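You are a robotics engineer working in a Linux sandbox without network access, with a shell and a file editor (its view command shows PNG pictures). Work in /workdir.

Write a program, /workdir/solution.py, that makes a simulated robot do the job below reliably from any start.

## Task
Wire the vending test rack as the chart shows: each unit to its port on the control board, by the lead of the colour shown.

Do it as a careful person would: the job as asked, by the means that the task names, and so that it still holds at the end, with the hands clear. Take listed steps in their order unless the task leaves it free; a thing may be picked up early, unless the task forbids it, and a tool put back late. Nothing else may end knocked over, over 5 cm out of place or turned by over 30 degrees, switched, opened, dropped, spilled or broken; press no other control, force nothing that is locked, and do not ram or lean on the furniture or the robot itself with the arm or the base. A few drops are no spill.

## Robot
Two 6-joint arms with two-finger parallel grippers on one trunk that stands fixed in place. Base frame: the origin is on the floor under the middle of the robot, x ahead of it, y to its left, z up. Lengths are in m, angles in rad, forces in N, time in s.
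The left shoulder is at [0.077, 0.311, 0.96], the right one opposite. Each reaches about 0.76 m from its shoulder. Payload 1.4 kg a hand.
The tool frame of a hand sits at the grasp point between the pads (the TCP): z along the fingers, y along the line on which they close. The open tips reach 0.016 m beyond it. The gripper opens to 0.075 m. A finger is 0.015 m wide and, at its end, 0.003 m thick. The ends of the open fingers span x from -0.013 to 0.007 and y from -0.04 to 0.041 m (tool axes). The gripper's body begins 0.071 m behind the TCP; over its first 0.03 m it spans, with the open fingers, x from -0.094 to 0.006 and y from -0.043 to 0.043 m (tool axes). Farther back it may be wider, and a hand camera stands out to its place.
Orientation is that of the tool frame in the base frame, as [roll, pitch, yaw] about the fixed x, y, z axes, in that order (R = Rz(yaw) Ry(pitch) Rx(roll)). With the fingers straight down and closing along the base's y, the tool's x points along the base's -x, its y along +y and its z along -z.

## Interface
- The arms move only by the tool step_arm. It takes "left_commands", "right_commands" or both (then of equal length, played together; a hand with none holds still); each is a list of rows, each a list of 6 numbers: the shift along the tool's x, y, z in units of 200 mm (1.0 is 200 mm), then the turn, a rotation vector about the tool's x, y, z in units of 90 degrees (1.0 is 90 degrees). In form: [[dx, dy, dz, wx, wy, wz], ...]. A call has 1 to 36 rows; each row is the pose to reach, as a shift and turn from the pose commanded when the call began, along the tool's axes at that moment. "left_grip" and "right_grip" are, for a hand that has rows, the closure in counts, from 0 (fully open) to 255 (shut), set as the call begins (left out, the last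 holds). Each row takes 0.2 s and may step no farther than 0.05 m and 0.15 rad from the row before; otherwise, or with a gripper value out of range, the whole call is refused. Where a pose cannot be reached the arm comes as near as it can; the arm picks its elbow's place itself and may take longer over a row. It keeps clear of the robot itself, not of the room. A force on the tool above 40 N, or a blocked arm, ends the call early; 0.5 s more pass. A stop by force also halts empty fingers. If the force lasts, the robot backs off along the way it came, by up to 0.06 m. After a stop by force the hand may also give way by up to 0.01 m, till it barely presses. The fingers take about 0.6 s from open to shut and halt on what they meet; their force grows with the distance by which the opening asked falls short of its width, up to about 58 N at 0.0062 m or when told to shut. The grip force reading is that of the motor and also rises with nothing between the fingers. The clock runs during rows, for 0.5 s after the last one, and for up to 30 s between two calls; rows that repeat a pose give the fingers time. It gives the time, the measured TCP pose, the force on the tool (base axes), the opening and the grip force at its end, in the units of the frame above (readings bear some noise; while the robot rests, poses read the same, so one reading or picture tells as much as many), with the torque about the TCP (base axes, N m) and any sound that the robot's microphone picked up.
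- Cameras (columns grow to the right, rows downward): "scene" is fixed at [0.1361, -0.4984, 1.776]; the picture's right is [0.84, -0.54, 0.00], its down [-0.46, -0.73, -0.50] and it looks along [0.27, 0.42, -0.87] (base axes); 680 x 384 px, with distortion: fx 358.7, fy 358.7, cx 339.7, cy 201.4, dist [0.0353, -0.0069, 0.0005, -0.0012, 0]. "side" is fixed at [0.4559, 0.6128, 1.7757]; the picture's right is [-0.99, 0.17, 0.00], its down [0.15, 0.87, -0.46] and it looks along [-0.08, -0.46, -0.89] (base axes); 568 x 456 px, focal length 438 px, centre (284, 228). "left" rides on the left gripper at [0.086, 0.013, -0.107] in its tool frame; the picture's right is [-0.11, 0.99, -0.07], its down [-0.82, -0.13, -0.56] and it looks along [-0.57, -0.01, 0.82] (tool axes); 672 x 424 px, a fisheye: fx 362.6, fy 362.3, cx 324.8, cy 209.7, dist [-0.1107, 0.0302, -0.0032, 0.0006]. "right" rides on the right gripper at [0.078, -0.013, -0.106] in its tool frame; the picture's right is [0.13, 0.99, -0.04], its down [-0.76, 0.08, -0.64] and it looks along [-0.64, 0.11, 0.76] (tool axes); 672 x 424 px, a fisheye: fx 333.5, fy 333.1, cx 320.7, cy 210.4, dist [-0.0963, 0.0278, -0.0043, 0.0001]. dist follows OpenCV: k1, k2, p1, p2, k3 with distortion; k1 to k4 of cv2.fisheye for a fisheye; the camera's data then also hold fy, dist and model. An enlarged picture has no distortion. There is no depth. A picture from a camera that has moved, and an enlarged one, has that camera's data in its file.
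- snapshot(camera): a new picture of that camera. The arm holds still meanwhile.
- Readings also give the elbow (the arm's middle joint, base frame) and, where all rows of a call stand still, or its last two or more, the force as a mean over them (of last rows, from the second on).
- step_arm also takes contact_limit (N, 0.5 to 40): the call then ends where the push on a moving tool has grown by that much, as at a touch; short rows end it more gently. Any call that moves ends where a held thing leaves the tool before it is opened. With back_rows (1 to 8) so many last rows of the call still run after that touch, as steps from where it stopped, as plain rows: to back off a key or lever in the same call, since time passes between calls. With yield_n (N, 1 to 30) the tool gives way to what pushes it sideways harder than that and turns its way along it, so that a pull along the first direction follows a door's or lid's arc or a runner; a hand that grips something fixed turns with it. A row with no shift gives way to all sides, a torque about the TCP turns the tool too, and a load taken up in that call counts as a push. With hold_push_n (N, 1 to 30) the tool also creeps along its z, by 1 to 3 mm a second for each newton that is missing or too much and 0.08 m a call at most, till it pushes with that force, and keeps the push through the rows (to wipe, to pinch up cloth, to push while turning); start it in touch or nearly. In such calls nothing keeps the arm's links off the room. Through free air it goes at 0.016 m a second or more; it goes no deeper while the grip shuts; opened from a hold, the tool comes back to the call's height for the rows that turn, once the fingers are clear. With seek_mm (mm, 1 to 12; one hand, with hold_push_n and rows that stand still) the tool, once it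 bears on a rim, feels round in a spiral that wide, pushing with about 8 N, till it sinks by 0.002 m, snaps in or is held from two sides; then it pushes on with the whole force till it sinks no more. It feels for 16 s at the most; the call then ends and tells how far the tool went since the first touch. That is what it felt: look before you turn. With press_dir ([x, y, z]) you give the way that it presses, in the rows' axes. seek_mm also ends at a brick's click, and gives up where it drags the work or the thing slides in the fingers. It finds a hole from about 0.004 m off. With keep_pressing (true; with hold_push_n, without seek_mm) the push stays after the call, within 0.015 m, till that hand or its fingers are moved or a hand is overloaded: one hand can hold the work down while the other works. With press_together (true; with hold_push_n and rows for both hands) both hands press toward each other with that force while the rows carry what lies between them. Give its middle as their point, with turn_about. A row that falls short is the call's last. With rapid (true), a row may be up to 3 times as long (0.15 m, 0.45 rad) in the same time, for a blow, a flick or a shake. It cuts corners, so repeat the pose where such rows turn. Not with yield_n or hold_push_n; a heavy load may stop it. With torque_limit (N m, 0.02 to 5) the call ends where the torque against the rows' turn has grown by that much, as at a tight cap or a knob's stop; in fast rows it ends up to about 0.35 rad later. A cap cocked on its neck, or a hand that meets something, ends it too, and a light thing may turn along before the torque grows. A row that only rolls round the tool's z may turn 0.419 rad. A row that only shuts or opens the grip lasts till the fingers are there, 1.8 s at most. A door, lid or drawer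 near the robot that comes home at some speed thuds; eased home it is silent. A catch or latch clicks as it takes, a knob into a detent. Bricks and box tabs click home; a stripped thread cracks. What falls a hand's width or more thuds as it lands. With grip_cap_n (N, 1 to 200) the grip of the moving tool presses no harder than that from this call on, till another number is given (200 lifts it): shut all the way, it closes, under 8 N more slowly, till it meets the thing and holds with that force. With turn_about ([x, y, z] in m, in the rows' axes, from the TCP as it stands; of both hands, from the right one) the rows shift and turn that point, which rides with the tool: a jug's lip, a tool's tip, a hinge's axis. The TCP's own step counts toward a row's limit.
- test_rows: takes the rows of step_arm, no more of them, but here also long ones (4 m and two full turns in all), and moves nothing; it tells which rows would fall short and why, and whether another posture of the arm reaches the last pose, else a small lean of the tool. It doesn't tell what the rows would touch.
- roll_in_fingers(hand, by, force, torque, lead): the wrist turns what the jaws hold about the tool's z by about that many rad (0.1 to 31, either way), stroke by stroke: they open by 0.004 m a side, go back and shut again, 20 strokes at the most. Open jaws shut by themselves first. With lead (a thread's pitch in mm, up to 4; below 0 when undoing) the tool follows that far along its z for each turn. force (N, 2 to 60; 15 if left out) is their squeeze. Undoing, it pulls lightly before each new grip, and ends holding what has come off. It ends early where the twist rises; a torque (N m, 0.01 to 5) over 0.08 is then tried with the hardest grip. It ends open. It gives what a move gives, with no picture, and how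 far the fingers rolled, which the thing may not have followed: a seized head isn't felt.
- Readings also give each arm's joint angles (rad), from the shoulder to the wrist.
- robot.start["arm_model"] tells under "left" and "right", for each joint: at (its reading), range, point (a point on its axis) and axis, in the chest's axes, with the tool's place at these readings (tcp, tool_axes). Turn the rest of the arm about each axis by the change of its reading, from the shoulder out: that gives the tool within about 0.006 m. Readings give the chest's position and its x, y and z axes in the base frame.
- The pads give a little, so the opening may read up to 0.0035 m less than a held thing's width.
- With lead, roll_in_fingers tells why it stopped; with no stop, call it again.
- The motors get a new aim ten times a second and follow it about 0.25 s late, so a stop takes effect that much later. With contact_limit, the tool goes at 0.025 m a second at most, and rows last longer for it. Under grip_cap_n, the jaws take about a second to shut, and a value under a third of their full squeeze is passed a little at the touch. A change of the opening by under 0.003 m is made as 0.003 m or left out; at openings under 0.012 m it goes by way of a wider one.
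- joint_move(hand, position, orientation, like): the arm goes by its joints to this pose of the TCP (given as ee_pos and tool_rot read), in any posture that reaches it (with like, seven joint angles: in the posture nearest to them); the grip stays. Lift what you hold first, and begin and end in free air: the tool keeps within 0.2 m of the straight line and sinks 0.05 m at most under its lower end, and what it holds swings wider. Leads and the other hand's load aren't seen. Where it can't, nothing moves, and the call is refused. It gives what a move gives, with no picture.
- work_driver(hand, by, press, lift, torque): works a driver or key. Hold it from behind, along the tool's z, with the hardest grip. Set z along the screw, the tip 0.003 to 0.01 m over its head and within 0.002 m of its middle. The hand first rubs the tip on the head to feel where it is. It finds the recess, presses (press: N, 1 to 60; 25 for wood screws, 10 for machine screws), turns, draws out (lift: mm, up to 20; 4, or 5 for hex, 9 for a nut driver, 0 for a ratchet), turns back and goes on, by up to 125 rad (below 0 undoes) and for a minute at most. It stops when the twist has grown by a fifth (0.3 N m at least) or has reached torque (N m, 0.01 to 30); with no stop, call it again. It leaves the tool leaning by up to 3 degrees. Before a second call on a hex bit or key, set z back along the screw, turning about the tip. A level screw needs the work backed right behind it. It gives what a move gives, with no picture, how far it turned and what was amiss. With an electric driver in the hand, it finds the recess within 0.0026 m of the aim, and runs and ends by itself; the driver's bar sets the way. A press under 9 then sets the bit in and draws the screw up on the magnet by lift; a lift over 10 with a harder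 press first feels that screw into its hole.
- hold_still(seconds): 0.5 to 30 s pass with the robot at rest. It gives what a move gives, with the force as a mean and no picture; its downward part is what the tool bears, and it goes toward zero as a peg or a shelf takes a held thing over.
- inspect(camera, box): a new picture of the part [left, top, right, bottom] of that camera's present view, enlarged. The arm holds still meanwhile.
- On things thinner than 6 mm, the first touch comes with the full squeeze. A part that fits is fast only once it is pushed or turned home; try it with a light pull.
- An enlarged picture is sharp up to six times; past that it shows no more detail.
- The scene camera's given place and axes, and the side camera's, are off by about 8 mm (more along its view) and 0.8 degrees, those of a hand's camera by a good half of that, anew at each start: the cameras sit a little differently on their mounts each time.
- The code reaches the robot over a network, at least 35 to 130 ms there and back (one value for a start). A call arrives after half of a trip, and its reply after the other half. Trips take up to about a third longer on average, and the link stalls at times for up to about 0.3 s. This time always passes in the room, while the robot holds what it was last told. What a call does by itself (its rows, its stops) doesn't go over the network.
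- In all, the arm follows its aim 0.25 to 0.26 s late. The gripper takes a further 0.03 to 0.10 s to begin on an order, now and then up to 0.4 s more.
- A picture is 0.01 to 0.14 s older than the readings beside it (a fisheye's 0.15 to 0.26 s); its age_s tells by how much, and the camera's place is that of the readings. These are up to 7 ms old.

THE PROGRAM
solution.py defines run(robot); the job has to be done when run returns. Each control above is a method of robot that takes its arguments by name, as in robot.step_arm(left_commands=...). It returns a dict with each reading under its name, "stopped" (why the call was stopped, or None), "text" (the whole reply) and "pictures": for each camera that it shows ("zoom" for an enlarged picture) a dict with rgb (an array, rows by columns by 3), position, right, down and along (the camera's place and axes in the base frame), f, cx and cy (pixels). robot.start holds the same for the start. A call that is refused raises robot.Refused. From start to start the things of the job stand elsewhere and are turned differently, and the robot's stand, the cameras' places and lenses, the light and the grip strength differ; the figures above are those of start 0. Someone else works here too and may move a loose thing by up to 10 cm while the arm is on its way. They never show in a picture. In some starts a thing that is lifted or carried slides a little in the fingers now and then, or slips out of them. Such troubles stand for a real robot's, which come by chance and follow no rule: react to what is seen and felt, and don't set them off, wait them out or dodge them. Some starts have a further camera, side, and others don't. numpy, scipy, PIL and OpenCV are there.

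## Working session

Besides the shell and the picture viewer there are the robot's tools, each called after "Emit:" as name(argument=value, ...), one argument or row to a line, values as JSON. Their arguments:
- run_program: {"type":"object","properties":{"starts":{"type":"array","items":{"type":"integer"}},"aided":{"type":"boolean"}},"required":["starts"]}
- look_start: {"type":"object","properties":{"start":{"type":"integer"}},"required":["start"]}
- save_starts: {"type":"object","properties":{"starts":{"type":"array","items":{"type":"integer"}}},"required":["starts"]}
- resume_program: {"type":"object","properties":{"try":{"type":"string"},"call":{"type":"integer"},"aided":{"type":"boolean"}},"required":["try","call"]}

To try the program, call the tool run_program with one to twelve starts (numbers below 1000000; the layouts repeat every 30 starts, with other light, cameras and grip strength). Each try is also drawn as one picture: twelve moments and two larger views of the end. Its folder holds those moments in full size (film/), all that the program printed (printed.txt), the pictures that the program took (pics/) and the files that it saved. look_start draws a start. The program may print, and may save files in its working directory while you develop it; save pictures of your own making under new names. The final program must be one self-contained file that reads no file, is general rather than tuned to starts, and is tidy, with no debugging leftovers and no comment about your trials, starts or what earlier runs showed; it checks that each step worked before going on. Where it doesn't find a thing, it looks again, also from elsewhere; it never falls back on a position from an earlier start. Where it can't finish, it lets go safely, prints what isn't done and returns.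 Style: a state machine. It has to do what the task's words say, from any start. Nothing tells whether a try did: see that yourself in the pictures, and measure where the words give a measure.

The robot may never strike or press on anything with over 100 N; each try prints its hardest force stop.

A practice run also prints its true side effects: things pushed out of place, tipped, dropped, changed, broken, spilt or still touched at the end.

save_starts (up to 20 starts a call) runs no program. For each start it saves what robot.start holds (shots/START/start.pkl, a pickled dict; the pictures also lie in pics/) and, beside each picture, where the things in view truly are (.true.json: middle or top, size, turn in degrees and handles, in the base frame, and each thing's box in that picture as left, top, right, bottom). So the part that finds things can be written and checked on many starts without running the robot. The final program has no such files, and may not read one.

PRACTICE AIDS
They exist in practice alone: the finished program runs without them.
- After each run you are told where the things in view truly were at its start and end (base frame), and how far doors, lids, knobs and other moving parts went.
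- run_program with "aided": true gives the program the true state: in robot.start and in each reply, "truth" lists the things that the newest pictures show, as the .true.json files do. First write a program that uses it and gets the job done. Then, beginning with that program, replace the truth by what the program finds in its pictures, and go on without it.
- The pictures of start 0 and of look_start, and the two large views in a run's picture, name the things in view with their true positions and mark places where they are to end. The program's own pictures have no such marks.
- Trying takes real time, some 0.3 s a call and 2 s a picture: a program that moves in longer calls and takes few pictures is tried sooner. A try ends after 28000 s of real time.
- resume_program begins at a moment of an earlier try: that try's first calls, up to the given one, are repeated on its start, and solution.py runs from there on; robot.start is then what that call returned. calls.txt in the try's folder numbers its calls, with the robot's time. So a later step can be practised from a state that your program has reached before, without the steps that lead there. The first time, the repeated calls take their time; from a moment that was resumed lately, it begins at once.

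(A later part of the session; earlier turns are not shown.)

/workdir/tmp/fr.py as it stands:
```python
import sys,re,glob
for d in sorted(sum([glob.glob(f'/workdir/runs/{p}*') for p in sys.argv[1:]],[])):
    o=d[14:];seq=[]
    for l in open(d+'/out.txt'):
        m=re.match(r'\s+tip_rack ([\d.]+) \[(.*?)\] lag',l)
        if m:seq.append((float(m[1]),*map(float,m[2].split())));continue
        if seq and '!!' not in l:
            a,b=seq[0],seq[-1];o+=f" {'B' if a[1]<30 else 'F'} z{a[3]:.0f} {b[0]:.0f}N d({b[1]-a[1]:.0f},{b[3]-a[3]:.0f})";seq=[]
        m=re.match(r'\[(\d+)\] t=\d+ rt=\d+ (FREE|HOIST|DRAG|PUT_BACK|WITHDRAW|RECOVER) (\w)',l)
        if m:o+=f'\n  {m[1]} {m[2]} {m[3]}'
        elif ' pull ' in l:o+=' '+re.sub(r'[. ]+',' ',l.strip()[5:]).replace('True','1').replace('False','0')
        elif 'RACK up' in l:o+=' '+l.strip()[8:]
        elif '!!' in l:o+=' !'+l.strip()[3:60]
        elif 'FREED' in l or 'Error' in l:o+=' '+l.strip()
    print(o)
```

Emit:
run_program(
  starts=[30,31,33,34,37,39,40,41,43,44,45,47],
  aided=true,
)

```text
start 30: the program ran to its end; ended at 789 s after 695 calls; force stops 0; side effects: none; picture: runs/039_start30/film.png
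truly, at the start (base frame, m): yellow lead middle [0.387, 0.415, 0.741]; yellow plug middle [0.453, 0.5, 0.746], turned -57.0 degrees; yellow plug middle [0.491, 0.442, 0.746], turned -57.0 degrees; blue lead middle [0.314, 0.175, 0.742]; blue plug middle [0.396, 0.21, 0.746], turned -90.0 degrees; blue plug middle [0.395, 0.14, 0.746], turned -90.0 degrees; green lead middle [0.325, -0.036, 0.742]; green plug middle [0.404, 0.004, 0.746], turned -86.0 degrees; green plug middle [0.409, -0.066, 0.746], turned -86.0 degrees; white lead middle [0.61, -0.132, 0.741]; white plug middle [0.723, -0.141, 0.746], turned -113.0 degrees; white plug middle [0.696, -0.205, 0.746], turned -113.0 degrees; red lead middle [0.594, -0.445, 0.739]; red plug middle [0.688, -0.37, 0.746], turned -68.0 degrees; red plug middle [0.715, -0.435, 0.746], turned -68.0 degrees
truly, at the end (base frame, m): yellow lead middle [0.343, 0.235, 0.761]; yellow plug middle [0.425, 0.339, 0.783], turned -85.0 degrees; yellow plug middle [0.435, 0.139, 0.783], turned -89.0 degrees; blue lead middle [0.351, 0.21, 0.773]; blue plug middle [0.43, 0.25, 0.783], turned -87.0 degrees; blue plug middle [0.434, 0.18, 0.783], turned -87.0 degrees; green lead middle [0.363, -0.023, 0.773]; green plug middle [0.442, 0.016, 0.783], turned -87.0 degrees; green plug middle [0.445, -0.054, 0.783], turned -87.0 degrees; white lead middle [0.354, -0.017, 0.761]; white plug middle [0.436, 0.097, 0.783], turned -86.0 degrees; white plug middle [0.448, -0.135, 0.783], turned -88.0 degrees; red lead middle [0.358, -0.07, 0.75]; red plug middle [0.438, 0.057, 0.783], turned -86.0 degrees; red plug middle [0.396, -0.206, 0.746], turned 87.0 degrees

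start 31: the program ran to its end; ended at 633 s after 573 calls; force stops 0; side effects: none; picture: runs/039_start31/film.png
truly, at the start (base frame, m): yellow lead middle [0.505, 0.377, 0.745]; yellow plug middle [0.584, 0.413, 0.749], turned -64.0 degrees; yellow plug middle [0.615, 0.35, 0.749], turned -64.0 degrees; blue lead middle [0.313, 0.133, 0.745]; blue plug middle [0.388, 0.179, 0.749], turned -82.0 degrees; blue plug middle [0.398, 0.11, 0.749], turned -82.0 degrees; green lead middle [0.327, -0.086, 0.745]; green plug middle [0.405, -0.044, 0.749], turned -85.0 degrees; green plug middle [0.411, -0.114, 0.749], turned -85.0 degrees; white lead middle [0.581, -0.261, 0.745]; white plug middle [0.685, -0.216, 0.749], turned -85.0 degrees; white plug middle [0.692, -0.286, 0.749], turned -85.0 degrees; red lead middle [0.66, -0.521, 0.735]; red plug middle [0.736, -0.43, 0.749], turned -55.0 degrees; red plug middle [0.776, -0.487, 0.749], turned -55.0 degrees
truly, at the end (base frame, m): yellow lead middle [0.364, 0.215, 0.773]; yellow plug middle [0.445, 0.304, 0.787], turned -87.0 degrees; yellow plug middle [0.451, 0.104, 0.787], turned -89.0 degrees; blue lead middle [0.369, 0.178, 0.772]; blue plug middle [0.447, 0.215, 0.787], turned -89.0 degrees; blue plug middle [0.45, 0.145, 0.787], turned -89.0 degrees; green lead middle [0.375, -0.056, 0.776]; green plug middle [0.454, -0.019, 0.787], turned -89.0 degrees; green plug middle [0.456, -0.089, 0.787], turned -89.0 degrees; white lead middle [0.367, -0.053, 0.761]; white plug middle [0.45, 0.062, 0.787], turned -87.0 degrees; white plug middle [0.457, -0.17, 0.787], turned -90.0 degrees; red lead middle [0.364, -0.113, 0.764]; red plug middle [0.451, 0.021, 0.787], turned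 -87.0 degrees; red plug middle [0.459, -0.242, 0.787], turned -88.0 degrees

start 33: the program ran to its end; ended at 791 s after 747 calls; force stops 0; side effects: none; picture: runs/039_start33/film.png
truly, at the start (base frame, m): yellow lead middle [0.667, 0.416, 0.739]; yellow plug middle [0.774, 0.426, 0.743], turned -104.0 degrees; yellow plug middle [0.758, 0.358, 0.743], turned -104.0 degrees; blue lead middle [0.354, 0.133, 0.739]; blue plug middle [0.436, 0.166, 0.743], turned -92.0 degrees; blue plug middle [0.434, 0.096, 0.743], turned -91.0 degrees; green lead middle [0.341, 0.009, 0.739]; green plug middle [0.427, 0.03, 0.743], turned -100.0 degrees; green plug middle [0.415, -0.039, 0.743], turned -100.0 degrees; white lead middle [0.505, -0.281, 0.739]; white plug middle [0.616, -0.257, 0.743], turned -96.0 degrees; white plug middle [0.609, -0.327, 0.743], turned -96.0 degrees; red lead middle [0.574, -0.451, 0.739]; red plug middle [0.69, -0.418, 0.743], turned -91.0 degrees; red plug middle [0.689, -0.488, 0.743], turned -91.0 degrees
truly, at the end (base frame, m): yellow lead middle [0.391, 0.235, 0.759]; yellow plug middle [0.478, 0.335, 0.781], turned -88.0 degrees; yellow plug middle [0.479, 0.135, 0.781], turned -92.0 degrees; blue lead middle [0.398, 0.21, 0.771]; blue plug middle [0.479, 0.246, 0.781], turned -89.0 degrees; blue plug middle [0.479, 0.176, 0.781], turned -89.0 degrees; green lead middle [0.4, -0.024, 0.77]; green plug middle [0.48, 0.012, 0.781], turned -90.0 degrees; green plug middle [0.481, -0.058, 0.781], turned -89.0 degrees; white lead middle [0.393, -0.017, 0.754]; white plug middle [0.478, 0.094, 0.781], turned -89.0 degrees; white plug middle [0.479, -0.138, 0.781], turned -92.0 degrees; red lead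 middle [0.418, -0.09, 0.761]; red plug middle [0.478, 0.052, 0.781], turned -88.0 degrees; red plug middle [0.48, -0.211, 0.781], turned -90.0 degrees

start 34: the program ran to its end; ended at 602 s after 551 calls; force stops 0; side effects: none; picture: runs/039_start34/film.png
truly, at the start (base frame, m): yellow lead middle [0.644, 0.364, 0.736]; yellow plug middle [0.734, 0.343, 0.74], turned -105.0 degrees; yellow plug middle [0.716, 0.276, 0.74], turned -105.0 degrees; blue lead middle [0.382, 0.081, 0.736]; blue plug middle [0.47, 0.088, 0.74], turned -109.0 degrees; blue plug middle [0.447, 0.022, 0.74], turned -109.0 degrees; green lead middle [0.373, -0.069, 0.736]; green plug middle [0.461, -0.063, 0.74], turned -109.0 degrees; green plug middle [0.438, -0.129, 0.74], turned -109.0 degrees; white lead middle [0.582, -0.348, 0.736]; white plug middle [0.677, -0.287, 0.74], turned -75.0 degrees; white plug middle [0.695, -0.354, 0.74], turned -75.0 degrees; red lead middle [0.581, -0.497, 0.736]; red plug middle [0.697, -0.466, 0.74], turned -92.0 degrees; red plug middle [0.695, -0.535, 0.74], turned -92.0 degrees
truly, at the end (base frame, m): yellow lead middle [0.438, 0.222, 0.76]; yellow plug middle [0.531, 0.302, 0.778], turned -94.0 degrees; yellow plug middle [0.511, 0.103, 0.778], turned -97.0 degrees; blue lead middle [0.44, 0.187, 0.762]; blue plug middle [0.522, 0.213, 0.778], turned -96.0 degrees; blue plug middle [0.515, 0.143, 0.778], turned -96.0 degrees; green lead middle [0.414, -0.047, 0.768]; green plug middle [0.497, -0.02, 0.778], turned -96.0 degrees; green plug middle [0.491, -0.09, 0.778], turned -96.0 degrees; white lead middle [0.404, -0.044, 0.754]; white plug middle [0.505, 0.062, 0.778], turned -95.0 degrees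; white plug middle [0.481, -0.17, 0.778], turned -97.0 degrees; red lead middle [0.395, -0.1, 0.755]; red plug middle [0.5, 0.021, 0.778], turned -95.0 degrees; red plug middle [0.473, -0.242, 0.778], turned -96.0 degrees

start 37: the program ran to its end; ended at 551 s after 508 calls; force stops 0; side effects: none; picture: runs/039_start37/film.png
truly, at the start (base frame, m): yellow lead middle [0.607, 0.409, 0.741]; yellow plug middle [0.705, 0.366, 0.745], turned -133.0 degrees; yellow plug middle [0.658, 0.314, 0.745], turned -133.0 degrees; blue lead middle [0.36, 0.072, 0.741]; blue plug middle [0.443, 0.103, 0.745], turned -93.0 degrees; blue plug middle [0.44, 0.033, 0.745], turned -93.0 degrees; green lead middle [0.351, -0.054, 0.741]; green plug middle [0.437, -0.034, 0.745], turned -100.0 degrees; green plug middle [0.425, -0.103, 0.745], turned -100.0 degrees; white lead middle [0.41, -0.372, 0.741]; white plug middle [0.52, -0.401, 0.745], turned -123.0 degrees; white plug middle [0.482, -0.46, 0.745], turned -123.0 degrees; red lead middle [0.583, -0.551, 0.741]; red plug middle [0.701, -0.526, 0.745], turned -95.0 degrees; red plug middle [0.695, -0.596, 0.745], turned -95.0 degrees; vending test rack middle [0.542, -0.049, 0.801], turned -96.0 degrees
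truly, at the end (base frame, m): yellow lead middle [0.412, 0.133, 0.761]; yellow plug middle [0.51, 0.223, 0.783], turned -95.0 degrees; yellow plug middle [0.487, 0.024, 0.783], turned -97.0 degrees; blue lead middle [0.416, 0.108, 0.773]; blue plug middle [0.5, 0.134, 0.783], turned -96.0 degrees; blue plug middle [0.493, 0.064, 0.783], turned -96.0 degrees; green lead middle [0.391, -0.125, 0.773]; green plug middle [0.475, -0.099, 0.783], turned -96.0 degrees; green plug middle [0.467, -0.168, 0.783], turned -96.0 degrees; white lead middle [0.381, -0.124, 0.759]; white plug middle [0.482, -0.017, 0.783], turned -95.0 degrees; white plug middle [0.457, -0.248, 0.783], turned -97.0 degrees; red lead middle [0.372, -0.179, 0.761]; red plug middle [0.477, -0.058, 0.783], turned -95.0 degrees; red plug middle [0.449, -0.32, 0.783], turned -96.0 degrees

start 39: the program ran to its end; ended at 593 s after 539 calls; force stops 0; side effects: none; picture: runs/039_start39/film.png
truly, at the start (base frame, m): yellow lead middle [0.587, 0.338, 0.746]; yellow plug middle [0.693, 0.318, 0.751], turned -120.0 degrees; yellow plug middle [0.658, 0.257, 0.751], turned -120.0 degrees; blue lead middle [0.357, 0.109, 0.746]; blue plug middle [0.443, 0.129, 0.751], turned -100.0 degrees; blue plug middle [0.431, 0.06, 0.751], turned -100.0 degrees; green lead middle [0.343, -0.187, 0.746]; green plug middle [0.405, -0.124, 0.751], turned -68.0 degrees; green plug middle [0.431, -0.189, 0.751], turned -68.0 degrees; white lead middle [0.527, -0.396, 0.746]; white plug middle [0.635, -0.354, 0.751], turned -79.0 degrees; white plug middle [0.632, -0.409, 0.751], turned -82.0 degrees; red lead middle [0.534, -0.489, 0.746]; red plug middle [0.653, -0.487, 0.751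], turned -101.0 degrees; red plug middle [0.637, -0.553, 0.751], turned -106.0 degrees
truly, at the end (base frame, m): yellow lead middle [0.402, 0.166, 0.763]; yellow plug middle [0.491, 0.27, 0.788], turned -91.0 degrees; yellow plug middle [0.484, 0.07, 0.788], turned -94.0 degrees; blue lead middle [0.406, 0.147, 0.778]; blue plug middle [0.488, 0.18, 0.788], turned -92.0 degrees; blue plug middle [0.486, 0.11, 0.788], turned -92.0 degrees; green lead middle [0.399, -0.086, 0.778]; green plug middle [0.481, -0.054, 0.788], turned -92.0 degrees; green plug middle [0.478, -0.124, 0.788], turned -92.0 degrees; white lead middle [0.389, -0.085, 0.765]; white plug middle [0.482, 0.028, 0.788], turned -91.0 degrees; white plug middle [0.474, -0.204, 0.788], turned -93.0 degrees; red lead middle [0.384, -0.142, 0.766]; red plug middle [0.48, -0.013, 0.788], turned -91.0 degrees; red plug middle [0.472, -0.277, 0.789], turned -91.0 degrees

start 40: the program ran to its end; ended at 683 s after 633 calls; force stops 0; side effects: none; picture: runs/039_start40/film.png
truly, at the start (base frame, m): yellow lead middle [0.559, 0.531, 0.742]; yellow plug middle [0.666, 0.541, 0.746], turned -104.0 degrees; yellow plug middle [0.649, 0.473, 0.746], turned -104.0 degrees; blue lead middle [0.375, 0.258, 0.742]; blue plug middle [0.454, 0.297, 0.746], turned -87.0 degrees; blue plug middle [0.457, 0.227, 0.746], turned -87.0 degrees; green lead middle [0.394, 0.031, 0.742]; green plug middle [0.473, 0.071, 0.746], turned -87.0 degrees; green plug middle [0.478, 0.001, 0.746], turned -87.0 degrees; white lead middle [0.678, -0.188, 0.742]; white plug middle [0.782, -0.145, 0.746], turned -85.0 degrees; white plug middle [0.788, -0.214, 0.746], turned -85.0 degrees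; red lead middle [0.684, -0.397, 0.74]; red plug middle [0.778, -0.322, 0.746], turned -68.0 degrees; red plug middle [0.804, -0.386, 0.746], turned -68.0 degrees
truly, at the end (base frame, m): yellow lead middle [0.405, 0.288, 0.761]; yellow plug middle [0.483, 0.395, 0.784], turned -83.0 degrees; yellow plug middle [0.501, 0.196, 0.784], turned -86.0 degrees; blue lead middle [0.413, 0.264, 0.774]; blue plug middle [0.49, 0.306, 0.784], turned -85.0 degrees; blue plug middle [0.497, 0.236, 0.784], turned -85.0 degrees; green lead middle [0.434, 0.032, 0.773]; green plug middle [0.512, 0.073, 0.784], turned -85.0 degrees; green plug middle [0.518, 0.003, 0.784], turned -85.0 degrees; white lead middle [0.424, 0.038, 0.761]; white plug middle [0.503, 0.154, 0.784], turned -83.0 degrees; white plug middle [0.523, -0.077, 0.784], turned -85.0 degrees; red lead middle [0.426, -0.025, 0.761]; red plug middle [0.506, 0.114, 0.784], turned -84.0 degrees; red plug middle [0.528, -0.149, 0.784], turned -85.0 degrees

start 41: the program ran to its end; ended at 748 s after 612 calls; force stops 0; side effects: none; picture: runs/039_start41/film.png
truly, at the start (base frame, m): yellow lead middle [0.599, 0.348, 0.751]; yellow plug middle [0.68, 0.347, 0.755], turned -91.0 degrees; yellow plug middle [0.679, 0.277, 0.755], turned -91.0 degrees; blue lead middle [0.36, 0.035, 0.751]; blue plug middle [0.439, 0.074, 0.755], turned -87.0 degrees; blue plug middle [0.442, 0.004, 0.755], turned -87.0 degrees; green lead middle [0.356, -0.13, 0.751]; green plug middle [0.438, -0.097, 0.755], turned -91.0 degrees; green plug middle [0.437, -0.167, 0.755], turned -91.0 degrees; white lead middle [0.631, -0.279, 0.751]; white plug middle [0.745, -0.282, 0.755], turned -109.0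 degrees; white plug middle [0.721, -0.348, 0.755], turned -110.0 degrees; red lead middle [0.614, -0.535, 0.749]; red plug middle [0.698, -0.448, 0.755], turned -61.0 degrees; red plug middle [0.732, -0.509, 0.755], turned -61.0 degrees
truly, at the end (base frame, m): yellow lead middle [0.442, 0.179, 0.787]; yellow plug middle [0.505, 0.077, 0.793], turned -95.0 degrees; yellow plug middle [0.523, 0.276, 0.793], turned 86.0 degrees; blue lead middle [0.432, 0.159, 0.782]; blue plug middle [0.515, 0.187, 0.793], turned -95.0 degrees; blue plug middle [0.509, 0.117, 0.793], turned -95.0 degrees; green lead middle [0.415, -0.095, 0.785]; green plug middle [0.494, -0.047, 0.793], turned -94.0 degrees; green plug middle [0.488, -0.116, 0.793], turned -95.0 degrees; white lead middle [0.424, -0.073, 0.773]; white plug middle [0.479, -0.196, 0.793], turned -96.0 degrees; white plug middle [0.5, 0.035, 0.793], turned -92.0 degrees; red lead middle [0.394, -0.127, 0.769]; red plug middle [0.497, -0.005, 0.793], turned -94.0 degrees; red plug middle [0.473, -0.268, 0.793], turned -95.0 degrees

start 43: the program ran to its end; ended at 738 s after 662 calls; force stops 0; side effects: none; picture: runs/039_start43/film.png
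truly, at the start (base frame, m): yellow lead middle [0.679, 0.422, 0.751]; yellow plug middle [0.773, 0.475, 0.755], turned -80.0 degrees; yellow plug middle [0.786, 0.406, 0.755], turned -80.0 degrees; blue lead middle [0.379, 0.15, 0.751]; blue plug middle [0.46, 0.186, 0.755], turned -90.0 degrees; blue plug middle [0.46, 0.116, 0.755], turned -90.0 degrees; green lead middle [0.384, -0.058, 0.751]; green plug middle [0.465, -0.022, 0.755], turned -89.0 degrees; green plug middle [0.466, -0.092, 0.755], turned -89.0 degrees; white lead middle [0.598, -0.251, 0.751]; white plug middle [0.708, -0.224, 0.755], turned -95.0 degrees; white plug middle [0.702, -0.294, 0.755], turned -95.0 degrees; red lead middle [0.687, -0.433, 0.751]; red plug middle [0.769, -0.344, 0.755], turned -59.0 degrees; red plug middle [0.804, -0.404, 0.755], turned -59.0 degrees
truly, at the end (base frame, m): yellow lead middle [0.425, 0.24, 0.77]; yellow plug middle [0.503, 0.347, 0.793], turned -83.0 degrees; yellow plug middle [0.52, 0.148, 0.793], turned -86.0 degrees; blue lead middle [0.433, 0.216, 0.783]; blue plug middle [0.51, 0.258, 0.793], turned -85.0 degrees; blue plug middle [0.517, 0.188, 0.793], turned -85.0 degrees; green lead middle [0.454, -0.017, 0.783]; green plug middle [0.531, 0.025, 0.793], turned -85.0 degrees; green plug middle [0.538, -0.045, 0.793], turned -85.0 degrees; white lead middle [0.448, -0.01, 0.769]; white plug middle [0.522, 0.106, 0.793], turned -84.0 degrees; white plug middle [0.543, -0.125, 0.793], turned -87.0 degrees; red lead middle [0.444, -0.074, 0.776]; red plug middle [0.526, 0.065, 0.793], turned -84.0 degrees; red plug middle [0.55, -0.198, 0.793], turned -85.0 degrees

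start 44: the program ran to its end; ended at 666 s after 630 calls; force stops 0; side effects: none; picture: runs/039_start44/film.png
truly, at the start (base frame, m): yellow lead middle [0.502, 0.372, 0.742]; yellow plug middle [0.577, 0.45, 0.746], turned -62.0 degrees; yellow plug middle [0.609, 0.388, 0.746], turned -62.0 degrees; blue lead middle [0.328, 0.125, 0.742]; blue plug middle [0.408, 0.161, 0.746], turned -89.0 degrees; blue plug middle [0.409, 0.091, 0.746], turned -89.0 degrees; green lead middle [0.329, -0.066, 0.742]; green plug middle [0.409, -0.027, 0.746], turned -87.0 degrees; green plug middle [0.412, -0.097, 0.746], turned -87.0 degrees; white lead middle [0.618, -0.308, 0.742]; white plug middle [0.731, -0.302, 0.746], turned -105.0 degrees; white plug middle [0.713, -0.369, 0.746], turned -105.0 degrees; red lead middle [0.556, -0.517, 0.733]; red plug middle [0.65, -0.446, 0.746], turned -68.0 degrees; red plug middle [0.677, -0.51, 0.746], turned -68.0 degrees
truly, at the end (base frame, m): yellow lead middle [0.382, 0.179, 0.763]; yellow plug middle [0.469, 0.281, 0.784], turned -89.0 degrees; yellow plug middle [0.468, 0.081, 0.784], turned -92.0 degrees; blue lead middle [0.388, 0.158, 0.774]; blue plug middle [0.469, 0.192, 0.784], turned -91.0 degrees; blue plug middle [0.468, 0.122, 0.784], turned -90.0 degrees; green lead middle [0.385, -0.076, 0.773]; green plug middle [0.466, -0.042, 0.784], turned -91.0 degrees; green plug middle [0.466, -0.112, 0.784], turned -90.0 degrees; white lead middle [0.375, -0.077, 0.761]; white plug middle [0.465, 0.04, 0.784], turned -90.0 degrees; white plug middle [0.463, -0.193, 0.784], turned -91.0 degrees; red lead middle [0.372, -0.131, 0.763]; red plug middle [0.465, -0.001, 0.784], turned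 -90.0 degrees; red plug middle [0.463, -0.265, 0.784], turned -91.0 degrees

start 45: the program ran to its end; ended at 658 s after 584 calls; force stops 0; side effects: none; picture: runs/039_start45/film.png
truly, at the start (base frame, m): yellow lead middle [0.562, 0.346, 0.751]; yellow plug middle [0.628, 0.431, 0.756], turned -57.0 degrees; yellow plug middle [0.666, 0.373, 0.756], turned -57.0 degrees; blue lead middle [0.312, 0.168, 0.752]; blue plug middle [0.398, 0.189, 0.756], turned -100.0 degrees; blue plug middle [0.386, 0.12, 0.756], turned -100.0 degrees; green lead middle [0.331, -0.028, 0.752]; green plug middle [0.419, -0.023, 0.756], turned -110.0 degrees; green plug middle [0.396, -0.089, 0.756], turned -110.0 degrees; white lead middle [0.627, -0.281, 0.753]; white plug middle [0.739, -0.242, 0.756], turned -98.0 degrees; white plug middle [0.73, -0.312, 0.756], turned -98.0 degrees; red lead middle [0.594, -0.343, 0.751]; red plug middle [0.713, -0.364, 0.756], turned -117.0 degrees; red plug middle [0.682, -0.427, 0.756], turned -117.0 degrees; vending test rack middle [0.521, 0.058, 0.812], turned -83.0 degrees
truly, at the end (base frame, m): yellow lead middle [0.354, 0.206, 0.77]; yellow plug middle [0.428, 0.315, 0.793], turned -82.0 degrees; yellow plug middle [0.453, 0.116, 0.793], turned -84.0 degrees; blue lead middle [0.364, 0.181, 0.783]; blue plug middle [0.44, 0.226, 0.793], turned -83.0 degrees; blue plug middle [0.448, 0.156, 0.793], turned -83.0 degrees; green lead middle [0.392, -0.051, 0.783]; green plug middle [0.468, -0.007, 0.793], turned -83.0 degrees; green plug middle [0.477, -0.076, 0.793], turned -83.0 degrees; white lead middle [0.383, -0.056, 0.772]; white plug middle [0.456, 0.074, 0.793], turned -82.0 degrees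; white plug middle [0.484, -0.156, 0.793], turned -84.0 degrees; red lead middle [0.386, -0.108, 0.772]; red plug middle [0.462, 0.034, 0.793], turned -82.0 degrees; red plug middle [0.494, -0.228, 0.794], turned -83.0 degrees

start 47: the program ran to its end; ended at 562 s after 479 calls; force stops 0; side effects: none; picture: runs/039_start47/film.png
truly, at the start (base frame, m): yellow lead middle [0.489, 0.336, 0.747]; yellow plug middle [0.589, 0.376, 0.751], turned -87.0 degrees; yellow plug middle [0.593, 0.306, 0.751], turned -87.0 degrees; blue lead middle [0.38, 0.121, 0.747]; blue plug middle [0.467, 0.135, 0.751], turned -104.0 degrees; blue plug middle [0.45, 0.067, 0.751], turned -104.0 degrees; green lead middle [0.343, -0.187, 0.747]; green plug middle [0.428, -0.161, 0.751], turned -97.0 degrees; green plug middle [0.42, -0.231, 0.751], turned -97.0 degrees; white lead middle [0.609, -0.44, 0.747]; white plug middle [0.686, -0.356, 0.751], turned -61.0 degrees; white plug middle [0.72, -0.418, 0.751], turned -61.0 degrees; red lead middle [0.52, -0.539, 0.747]; red plug middle [0.64, -0.527, 0.751], turned -101.0 degrees; red plug middle [0.627, -0.595, 0.751], turned -101.0 degrees; vending test rack middle [0.566, -0.048, 0.807], turned -92.0 degrees
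truly, at the end (base frame, m): yellow lead middle [0.423, 0.125, 0.766]; yellow plug middle [0.514, 0.221, 0.789], turned -91.0 degrees; yellow plug middle [0.507, 0.021, 0.789], turned -94.0 degrees; blue lead middle [0.43, 0.099, 0.779]; blue plug middle [0.512, 0.132, 0.789], turned -92.0 degrees; blue plug middle [0.509, 0.062, 0.789], turned -92.0 degrees; green lead middle [0.421, -0.134, 0.779]; green plug middle [0.503, -0.102, 0.789], turned -92.0 degrees; green plug middle [0.5, -0.172, 0.789], turned -92.0 degrees; white lead middle [0.411, -0.133, 0.765]; white plug middle [0.504, -0.02, 0.789], turned -92.0 degrees; white plug middle [0.495, -0.253, 0.789], turned -93.0 degrees; red lead middle [0.405, -0.189, 0.767]; red plug middle [0.502, -0.062, 0.789], turned -91.0 degrees; red plug middle [0.492, -0.325, 0.789], turned -92.0 degrees
```

```bash
cd /workdir; python tmp/sum.py 039; python tmp/fr.py 039 | cut -c1-200
```

```text
039_start30 [694] t=786 rt=1422 FINISH red COINS 
    blue@41: lPcaeuR(KE,0) lPcaeuR(A,0)
    green@108: lPcaeuR(E,0) lPcaeuR(BI,0)
    yellow@176: lPHcaeuR(B,0) lPcaeuR(CO,0)
    white@277: l--PW l--PHFcL lPcaeuR(C,0) lPcaeuR(DI,0)
    red@419: lPHcaeuR(D,0) lPW lPcababababababaXL l--PcL l--PcL l--Pc?L l--PcL l--Pc?L l-PW l-PWRRRRRRRRR<finish>
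    END ['A', 'B', 'BILLS', 'C', 'COINS', 'D', 'DISPLAY', 'E', 'KEYPAD'] 9
039_start31 [572] t=630 rt=1171 FINISH red COINS 
    blue@41: lPcaeuR(KE,0) lPcaeuR(A,0)
    green@117: lPcaeuR(E,0) lPcaeuR(BI,0)
    yellow@185: l-PHcL lPcaeuR(B,0) lPcaeuR(CO,0)
    white@287: lPHFc?aXL lPcaeuR(C,0) lPcaeuR(DI,0)
    red@433: l-PHcL lPcaeuR(D,0) lPcaeuR(MO,0)RRRRRRRRRR<finish>
    'B', 'BILLS', 'C', 'COINS', 'D', 'DISPLAY', 'E', 'KEYPAD', 'MOTOR'] 10
039_start33 [746] t=789 rt=1457 FINISH red COINS 
    blue@41: lPcaeuR(KE,0) lPcaeuR(A,0)
    green@113: lPcaeuR(BI,0) lPcabaebaeuR(E,0)
    yellow@218: l-----Ds lPHcaeuR(B,0) lPcaeuR(CO,0)
    white@331: lPHFFcaXL lPcaeuR(DI,0) lPcaXL lPcaeuR(C,0)
    red@522: lPHcaeuR(D,0) lPcababababababaXL l-PcL lPcaeuR(MO,0)RRRRRRRRRR<finish>
    'B', 'BILLS', 'C', 'COINS', 'D', 'DISPLAY', 'E', 'KEYPAD', 'MOTOR'] 10
039_start34 [550] t=599 rt=1117 FINISH red COINS  nocentre
    blue@41: lPcaeuR(KE,0) lPcaeuR(A,0)
    green@115: lPcaeuR(E,0) lPcaeuR(BI,0)
    yellow@181: l------Ds l--PHcL lPcaeuR(B,0) lPcaeuR(CO,0)
    white@330: lPHcaeuR(C,0) lPcaeuR(DI,0)
    red@417: lPHcabaeuR(D,0) lPcaeuR(MO,0)RRRRRRRRRR<finish>
    'B', 'BILLS', 'C', 'COINS', 'D', 'DISPLAY', 'E', 'KEYPAD', 'MOTOR'] 10
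039_start37 [507] t=548 rt=1021 FINISH red COINS 
    blue@41: lPcaeuR(KE,0) lPcaeuR(A,0)
    green@115: lPcaeuR(BI,0) lPcaeuR(E,0)
    yellow@185: lPHcaeuR(B,0) lPcaeuR(CO,0)
    white@284: lPHcaeuR(C,0) lPcaeuR(DI,0)
    red@371: lPW lPHcaeuR(D,0) lPW lPcaeuR(MO,0)RRRRRRRRRR<finish>
    'B', 'BILLS', 'C', 'COINS', 'D', 'DISPLAY', 'E', 'KEYPAD', 'MOTOR'] 10
039_start39 [538] t=590 rt=1102 FINISH red COINS 
    blue@41: lPcaeuR(KE,0) lPcaeuR(A,0)
    green@113: lPcaeuR(E,0) lPcaeuR(BI,0)
    yellow@185: l--PHFcL lPcaeuR(B,0) lPW lPcaeuR(CO,0)
    white@332: lPHcaeuR(C,0) lPcaeuR(DI,0)
    red@418: lPHcaeuR(D,0) lPcaeuR(MO,0)RRRRRRRRRR<finish>
    'B', 'BILLS', 'C', 'COINS', 'D', 'DISPLAY', 'E', 'KEYPAD', 'MOTOR'] 10
039_start40 [632] t=681 rt=1238 FINISH red COINS 
    blue@41: lPcaeuR(KE,0) lPcaeuR(A,0)
    green@109: lPcaebabaebaeuR(BI,0) lPcaeuR(E,0)
    yellow@223: lPHcaeuR(B,0) lPcaeuR(CO,0)
    white@310: l--------Ds l--PDs l--PHFcL lPcaeuR(C,0) lPcaeuR(DI,0)
    red@491: l-----Ds lPHcaeuR(D,0) lPcaeuR(MO,0)RRRRRRRRRR<finish>
    'B', 'BILLS', 'C', 'COINS', 'D', 'DISPLAY', 'E', 'KEYPAD', 'MOTOR'] 10
039_start41 [611] t=745 rt=1339 FINISH red COINS 
    blue@41: lPcaeuR(KE,0) lPcaeuR(A,0)
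    green@110: lPcaeuR(E,0) lPcaeuR(BI,0)
    yellow@178: lPHcaeuR(B,0) lPc?a?XL lPcaeuR(CO,0)
    white@300: l-PDFs lPHcaeuR(C,0) lPW l-PcL lPW lPcaeuR(DI,0)
    red@493: lPHcaeuR(D,0) lPcaeuR(MO,0)RRRRRRRRRR<finish>
    'B', 'BILLS', 'C', 'COINS', 'D', 'DISPLAY', 'E', 'KEYPAD', 'MOTOR'] 10
039_start43 [661] t=736 rt=1327 FINISH red COINS 
    blue@41: lPcaeuR(KE,0) lPcaeuR(A,0)
    green@113: lPcaeuR(E,0) lPcaeuR(BI,0)
    yellow@181: l-----Ds l-----Ds l--PHcL lPcaeuR(B,0) lPcaeuR(CO,0)
    white@335: lPHFFFcaeuR(C,0) lPcaeuR(DI,0)
    red@521: l------Ds lPHcaeuR(D,0) lPcaeuR(MO,0)RRRRRRRRRR<finish>
    'B', 'BILLS', 'C', 'COINS', 'D', 'DISPLAY', 'E', 'KEYPAD', 'MOTOR'] 10
039_start44 [629] t=664 rt=1236 FINISH red COINS 
    blue@41: lPcaeubaeubaeuR(KE,0) lPcaeuR(A,0)
    green@162: lPcaeuR(BI,0) lPcaeuR(E,0)
    yellow@231: lPHFFcaeuR(B,0) lPcaeuR(CO,0)
    white@386: lPHFcaeuR(C,0) lPcaeuR(DI,0)
    red@509: lPHcaeuR(D,0) lPcaeuR(MO,0)RRRRRRRRRR<finish>
    'B', 'BILLS', 'C', 'COINS', 'D', 'DISPLAY', 'E', 'KEYPAD', 'MOTOR'] 10
039_start45 [583] t=656 rt=1209 FINISH red COINS 
    blue@41: lPcaeuR(KE,0) lPcaeuR(A,0)
    green@108: lPcaeuR(E,0) lPcaeuR(BI,0)
    yellow@176: lPHFcaeuR(B,0) lPcaeuR(CO,0)
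    white@290: lPDs l-----Ds l-PHcL l-PcL lPcaeuR(C,0) lPcaeuR(DI,0)
    red@467: lPHcaeuR(D,0) lPcaeuR(MO,0)RRRRRRRRRR<finish>
    'B', 'BILLS', 'C', 'COINS', 'D', 'DISPLAY', 'E', 'KEYPAD', 'MOTOR'] 10
039_start47 [478] t=558 rt=1024 FINISH red COINS 
    blue@41: lPcaeuR(A,0) lPcaeuR(KE,0)
    green@109: lPcaeuR(E,0) lPcaeuR(BI,0)
    yellow@175: lPHcaeuR(B,0) lPcaeuR(CO,0)
    white@269: lPHcaeuR(C,0) lPcaeuR(DI,0)
    red@358: lPHcaeuR(D,0) lPcaeuR(MO,0)RRRRRRRRRR<finish>
    'B', 'BILLS', 'C', 'COINS', 'D', 'DISPLAY', 'E', 'KEYPAD', 'MOTOR'] 10
039_start30 !left None snap [-22.4 178.4  56.3] rpy[-179.6   40.9 -179 !left None snap [-21.2 109.7  56.6] rpy[ 179.9   40.7 -179 !right None snap [-20.3 -55.2  55.8] rpy[179.6  40.4 179.2 !right None
  187 HOIST y 1 [ 41 409 458 ] !left None snap [-25.4  70.9  64.3] rpy[-175.3   41.9 -178 !left None snap [-21.8 271.6  56.7] rpy[-179.9   40.3 -179
  286 WITHDRAW w
  297 HOIST w 0 [ 193 -284 75 ]
  301 FREE w F z123 15N d(-8,6) 1 [ 199 -470 47 ] 1 [ 115 -427 456 ] !right None snap [-19.9  26.1  57.3] rpy[178.8  40.2 179.1 !right None snap [ -23.9 -206.3   54. ] rpy[179.2  50.4 17
  428 HOIST r 1 [ 144 -444 454 ] !right None snap [-19.2 -14.5  57.8] rpy[178.1  43.2 178.3
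  477 WITHDRAW r
  566 RECOVER r
  654 WITHDRAW r
  664 WITHDRAW r
039_start31 !left None snap [-19.8 180.6  56.4] rpy[-179.6   40.1 -179 !left None snap [-21.5 109.3  57.8] rpy[-179.5   39.8 -179 !right None snap [-18.7 -58.1  56.4] rpy[-179.7   40.3  17 !right None
  195 HOIST y 1 [136 407 453 ] !left None snap [-21.3  68.8  55.9] rpy[-179.8   40.1 -179 !left None snap [-21.3 270.3  57.1] rpy[-179.9   39.7 -179
  298 HOIST w 0 [ 182 -266 75 ]
  302 FREE w F z124 18N d(-21,13) 1 [ 159 -463 52 ] 1 [ 114 -430 456 ]
  351 RECOVER w !right None snap [-21.6  24.3  52.2] rpy[179.8  44.7 179.3 !right None snap [ -21.3 -207.6   57.6] rpy[179.9  39.7 18
  442 HOIST r 1 [ 147 -460 452 ] !right None snap [-21.3 -17.2  53.9] rpy[177.9  46.5 178.5 !right None snap [ -20.8 -278.9   56.4] rpy[-179.8   39.5 
039_start33 !left None snap [-19.6 177.7  56.6] rpy[178.9  40.2 179.6] !left None snap [-21.7 108.1  58.2] rpy[179.4  40.1 179.5] !right None snap [ -21.4 -127.5   57. ] rpy[-179.7   40.2  !right None
  230 DRAG y 1 [136 398 34 ]
  254 HOIST y 1 [137 408 450 ] !left None snap [-21.8  68.6  56.2] rpy[179.2  40.1 179.5] !left None snap [-21.3 267.   56.8] rpy[-180.    39.7  179
  341 HOIST w 0 [ 105 -333 79 ]
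  345 FREE w F z122 19N d(-12,8) 0 [ 108 -378 36 ] 0 [ 103 -351 83 ]
  375 FREE w B z101 24N d(8,2) 1 [ 93 -471 49 ] 1 [ 114 -431 455 ]
  428 RECOVER w !right None snap [ -20.8 -208.3   58.6] rpy[-179.2   39.6 
  482 RECOVER w !right None snap [-21.5  23.6  53.6] rpy[178.7  48.1 178.1
  531 HOIST r 1 [ 146 -462 448 ] !right None snap [-20.5 -17.3  57.1] rpy[-178.9   40.1 -17
  660 RECOVER r !right None snap [ -22.8 -280.    55.7] rpy[180.   39.6 17
039_start34 !left None snap [-16.9 175.4  58.7] rpy[-179.8   40.7 -179 !left None snap [-20.3 107.5  57.4] rpy[ 179.4   39.5 -179 !right None snap [-22.4 -54.6  55.9] rpy[-179.1   40.  -17 !right None
  199 DRAG y 1 [ 53 401 33 ]
  223 HOIST y 1 [ 83 402 449 ] !left None snap [-21.5  67.1  57.3] rpy[ 179.7   39.7 -179 !left None snap [-21.6 265.4  57.4] rpy[ 179.    39.9 -179
  339 HOIST w 1 [ 144 -410 454 ] !right None snap [-20.9  27.5  57.9] rpy[-179.4   39.5  17 !right None snap [ -22.3 -205.4   56. ] rpy[179.4  39.2 18
  426 HOIST r 1 [ 145 -461 456 ] !right None snap [-21.4 -14.1  55.1] rpy[-178.8   43.4 -17 !right None snap [ -20.3 -278.2   56.2] rpy[178.   39.3 17
039_start37 !left None snap [-20.5 181.3  56.1] rpy[ 179.9   40.4 -179 !left None snap [-23.  111.8  56. ] rpy[179.3  39.8 179.9] !right None snap [ -20.1 -127.3   57.8] rpy[179.4  41.1 17 !right None
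  207 HOIST y 1 [100 411 454 ] !left None snap [-22.   69.4  55. ] rpy[179.2  37.8 179.7] !left None snap [-22.1 270.5  56.3] rpy[ 179.9   39.8 -179
  295 HOIST w 1 [ 47 -409 458 ] !right None snap [-19.6  23.2  59.8] rpy[179.2  41.2 178.6 !right None snap [ -19.3 -207.6   58.1] rpy[179.7  40.  17
  375 WITHDRAW r
  386 HOIST r 1 [ 146 -456 450 ] !right None snap [-31.5 -17.4  59.9] rpy[-178.3   42.6 -17
  436 WITHDRAW r !right None snap [ -19.8 -279.7   58.2] rpy[-177.7   40.9 
039_start39 !left None snap [-22.1 177.4  56. ] rpy[-179.8   40.9 -179 !left None snap [-20.2 107.7  57.8] rpy[-180.    40.5 -179 !right None snap [-21.5 -58.1  57.7] rpy[-180.    40.3  17 !right None
  196 HOIST y 0 [133 353 230 ]
  206 FREE y F z108 17N d(-16,10) 1 [139 458 51 ] 1 [115 428 454 ] !left None snap [-23.3  67.5  56. ] rpy[ 179.9   39.6 -179
  292 WITHDRAW y !left None snap [-26.  268.4  54.2] rpy[ 179.2   52.5 -179
  343 HOIST w 1 [ 133 -408 452 ] !right None snap [-21.   23.4  56.1] rpy[-178.7   40.  -17 !right None snap [ -21.7 -208.    57.7] rpy[-178.9   39.7 
  428 HOIST r 1 [ 147 -463 450 ] !right None snap [-18.7 -19.7  55.9] rpy[179.9  39.6 179.8 !right None snap [ -22.9 -280.    57.4] rpy[-179.9   39.3 
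039_start40 !left None snap [-22.7 179.4  58.1] rpy[179.6  39.5 179.7] !left None snap [-20.9 108.   56.3] rpy[180.   40.  179.9] !right None snap [ -20.9 -127.3   56.5] rpy[-179.6   40.2  !right None
  234 HOIST y 1 [115 402 451 ] !left None snap [-21.4  67.4  60.5] rpy[-179.8   43.6 -179 !left None snap [-20.2 267.6  55.7] rpy[179.5  40.1 179.4]
  322 DRAG w 1 [ 48 -399 36 ]
  350 DRAG w 1 [ 57 -417 36 ]
  372 HOIST w 0 [ 110 -457 157 ]
  380 FREE w F z125 16N d(-10,7) 1 [ 142 -471 52 ] 1 [ 93 -429 454 ] !right None snap [-21.1  24.1  56.2] rpy[179.1  43.1 179.9 !right None snap [ -22.  -208.2   54.8] rpy[178.8  41.7 17
  503 DRAG r 1 [ 55 -453 33 ]
  526 HOIST r 1 [ 103 -425 449 ] !right None snap [-19.4 -17.6  57.1] rpy[178.9  40.2 179.2 !right None snap [ -21.8 -280.    56. ] rpy[179.6  40.  17
039_start41 !left None snap [-21.3 178.8  56.5] rpy[-179.8   40.4 -179 !left None snap [-20.7 109.2  56.9] rpy[179.2  40.4 179.7] !right None snap [-20.2 -57.8  56.8] rpy[-179.4   40.7  17 !right None
  203 HOIST y 1 [ 89 404 452 ] !left None snap [-17.5  70.1  57.6] rpy[ 179.9   39.8 -179
  260 RECOVER y !left None snap [-22.3 268.   57. ] rpy[180.   39.6 179.7]
  314 DRAG w 0 [ 170 -352 23 ]
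  323 FREE w F z126 18N d(-9,6) 1 [ 171 -468 33 ] 1 [ 114 -429 453 ]
  376 HOIST w 1 [ 143 -410 451 ] !right None snap [-26.6  23.6  58.2] rpy[179.2  39.9 177.9
  434 WITHDRAW w
  457 WITHDRAW w !right None snap [ -20.6 -207.4   57.6] rpy[179.3  39.8 17
  504 HOIST r 1 [ 145 -456 450 ] !right None snap [-20.3 -16.1  58.3] rpy[-178.6   41.3 -17 !right None snap [ -20.7 -279.8   55.8] rpy[-178.4   40.3 
039_start43 !left None snap [-20.1 178.3  56.7] rpy[-179.5   40.2 -178 !left None snap [-18.1 109.2  57.3] rpy[-179.8   40.3 -179 !right None snap [-19.2 -58.5  57. ] rpy[-179.6   40.3 -18 !right None
  193 DRAG y 1 [ 92 399 33 ]
  219 DRAG y 1 [ 78 425 33 ]
  243 HOIST y 1 [ 78 436 455 ] !left None snap [-21.4  67.1  56.3] rpy[-179.3   40.  -178 !left None snap [-21.9 266.9  56.3] rpy[-179.6   44.  -179
  344 HOIST w 0 [ 150 -325 49 ]
  347 FREE w F z124 22N d(-8,7) 0 [ 153 -380 36 ] 0 [ 113 -359 96 ]
  379 FREE w B z100 25N d(11,0) 0 [ 90 -414 39 ] 0 [ 101 -376 128 ]
  417 FREE w F z124 18N d(-14,10) 1 [ 100 -470 53 ] 1 [ 84 -428 454 ] !right None snap [-12.9  23.3  57.4] rpy[-178.    39.6 -17 !right None snap [ -19.8 -207.4   58.1] rpy[179.3  40.1 17
  533 DRAG r 1 [ 54 -449 33 ]
  556 HOIST r 1 [ 85 -429 458 ] !right None snap [-18.3 -18.3  58.3] rpy[179.1  39.9 179.5 !right None snap [ -20.9 -280.2   57. ] rpy[179.3  39.9 17
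039_start44 !left None snap [-19.6 179.1  56.3] rpy[178.6  36.6 179.3] !left None snap [-21.2 108.4  58. ] rpy[-179.9   36.3 -179 !right None snap [ -19.6 -127.8   57. ] rpy[-179.2   40.7  !right None
  244 HOIST y 0 [ 92 365 79 ]
  248 FREE y F z107 19N d(-22,13) 0 [ 89 404 34 ] 0 [ 95 362 79 ]
  278 FREE y B z98 26N d(4,3) 0 [ 66 415 39 ] 1 [115 431 455 ] !left None snap [-18.5  67.9  61.2] rpy[-179.2   41.7 -179 !left None snap [-20.5 267.5  56.9] rpy[-179.7   39.9 -179
  397 HOIST w 0 [ 249 -303 93 ]
  402 FREE w F z126 16N d(-8,6) 1 [ 198 -469 40 ] 1 [ 115 -429 457 ] !right None snap [-19.8  21.3  56.2] rpy[-178.7   40.4 -17 !right None snap [ -19.4 -209.5   57.5] rpy[179.5  39.3 17
  518 HOIST r 1 [ 144 -456 448 ] !right None snap [-20.  -17.1  55.7] rpy[-179.6   40.9 -17 !right None snap [ -19.2 -277.    56.7] rpy[179.   39.8 17
039_start45 !left None snap [-21.3 178.7  56.7] rpy[179.8  40.4 179.7] !left None snap [-21.9 109.5  56.9] rpy[ 180.    40.4 -179 !right None snap [-20.8 -58.6  54.8] rpy[-179.5   40.5 -17 !right None
  185 HOIST y 0 [218 275 81 ]
  189 FREE y F z110 17N d(-9,7) 1 [198 468 46 ] 1 [116 428 457 ] !left None snap [-21.3  69.2  56.2] rpy[179.5  40.2 179.9] !left None snap [-22.7 267.8  57. ] rpy[179.8  40.  180. ]
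  304 DRAG w 1 [ 112 -399 35 ]
  331 DRAG w 1 [ 66 -401 36 ]
  354 HOIST w 1 [ 118 -412 451 ] !right None snap [-20.7  23.2  56.6] rpy[-178.7   39.6 -17 !right None snap [ -21.8 -207.9   56.9] rpy[-177.8   39.  
  476 HOIST r 1 [ 124 -419 455 ] !right None snap [-20.8 -17.6  56.6] rpy[-178.6   40.5 -17 !right None snap [ -21.1 -277.6   57.3] rpy[ 179.7   39.9 
039_start47 !left None snap [-22.9 108.6  55.8] rpy[-179.6   39.9 -179 !left None snap [-23.4 178.2  56.6] rpy[-179.6   40.8 -179 !right None snap [-19.8 -57.6  57.3] rpy[179.9  40.4 179.3 !right None
  184 HOIST y 1 [ 35 409 455 ] !left None snap [-21.9  67.2  56.3] rpy[179.2  39.6 179.8] !left None snap [-22.5 268.   56.6] rpy[179.7  40.2 179.7]
  280 HOIST w 1 [ 136 -405 453 ] !right None snap [-18.7  22.   59.3] rpy[-179.2   39.3 -17 !right None snap [ -21.1 -208.3   56.4] rpy[179.   39.7 18
  369 HOIST r 1 [ 107 -459 454 ] !right None snap [-18.6 -18.8  57.5] rpy[-179.1   39.8 -17 !right None snap [ -21.7 -279.6   56.8] rpy[179.3  39.7 17
```

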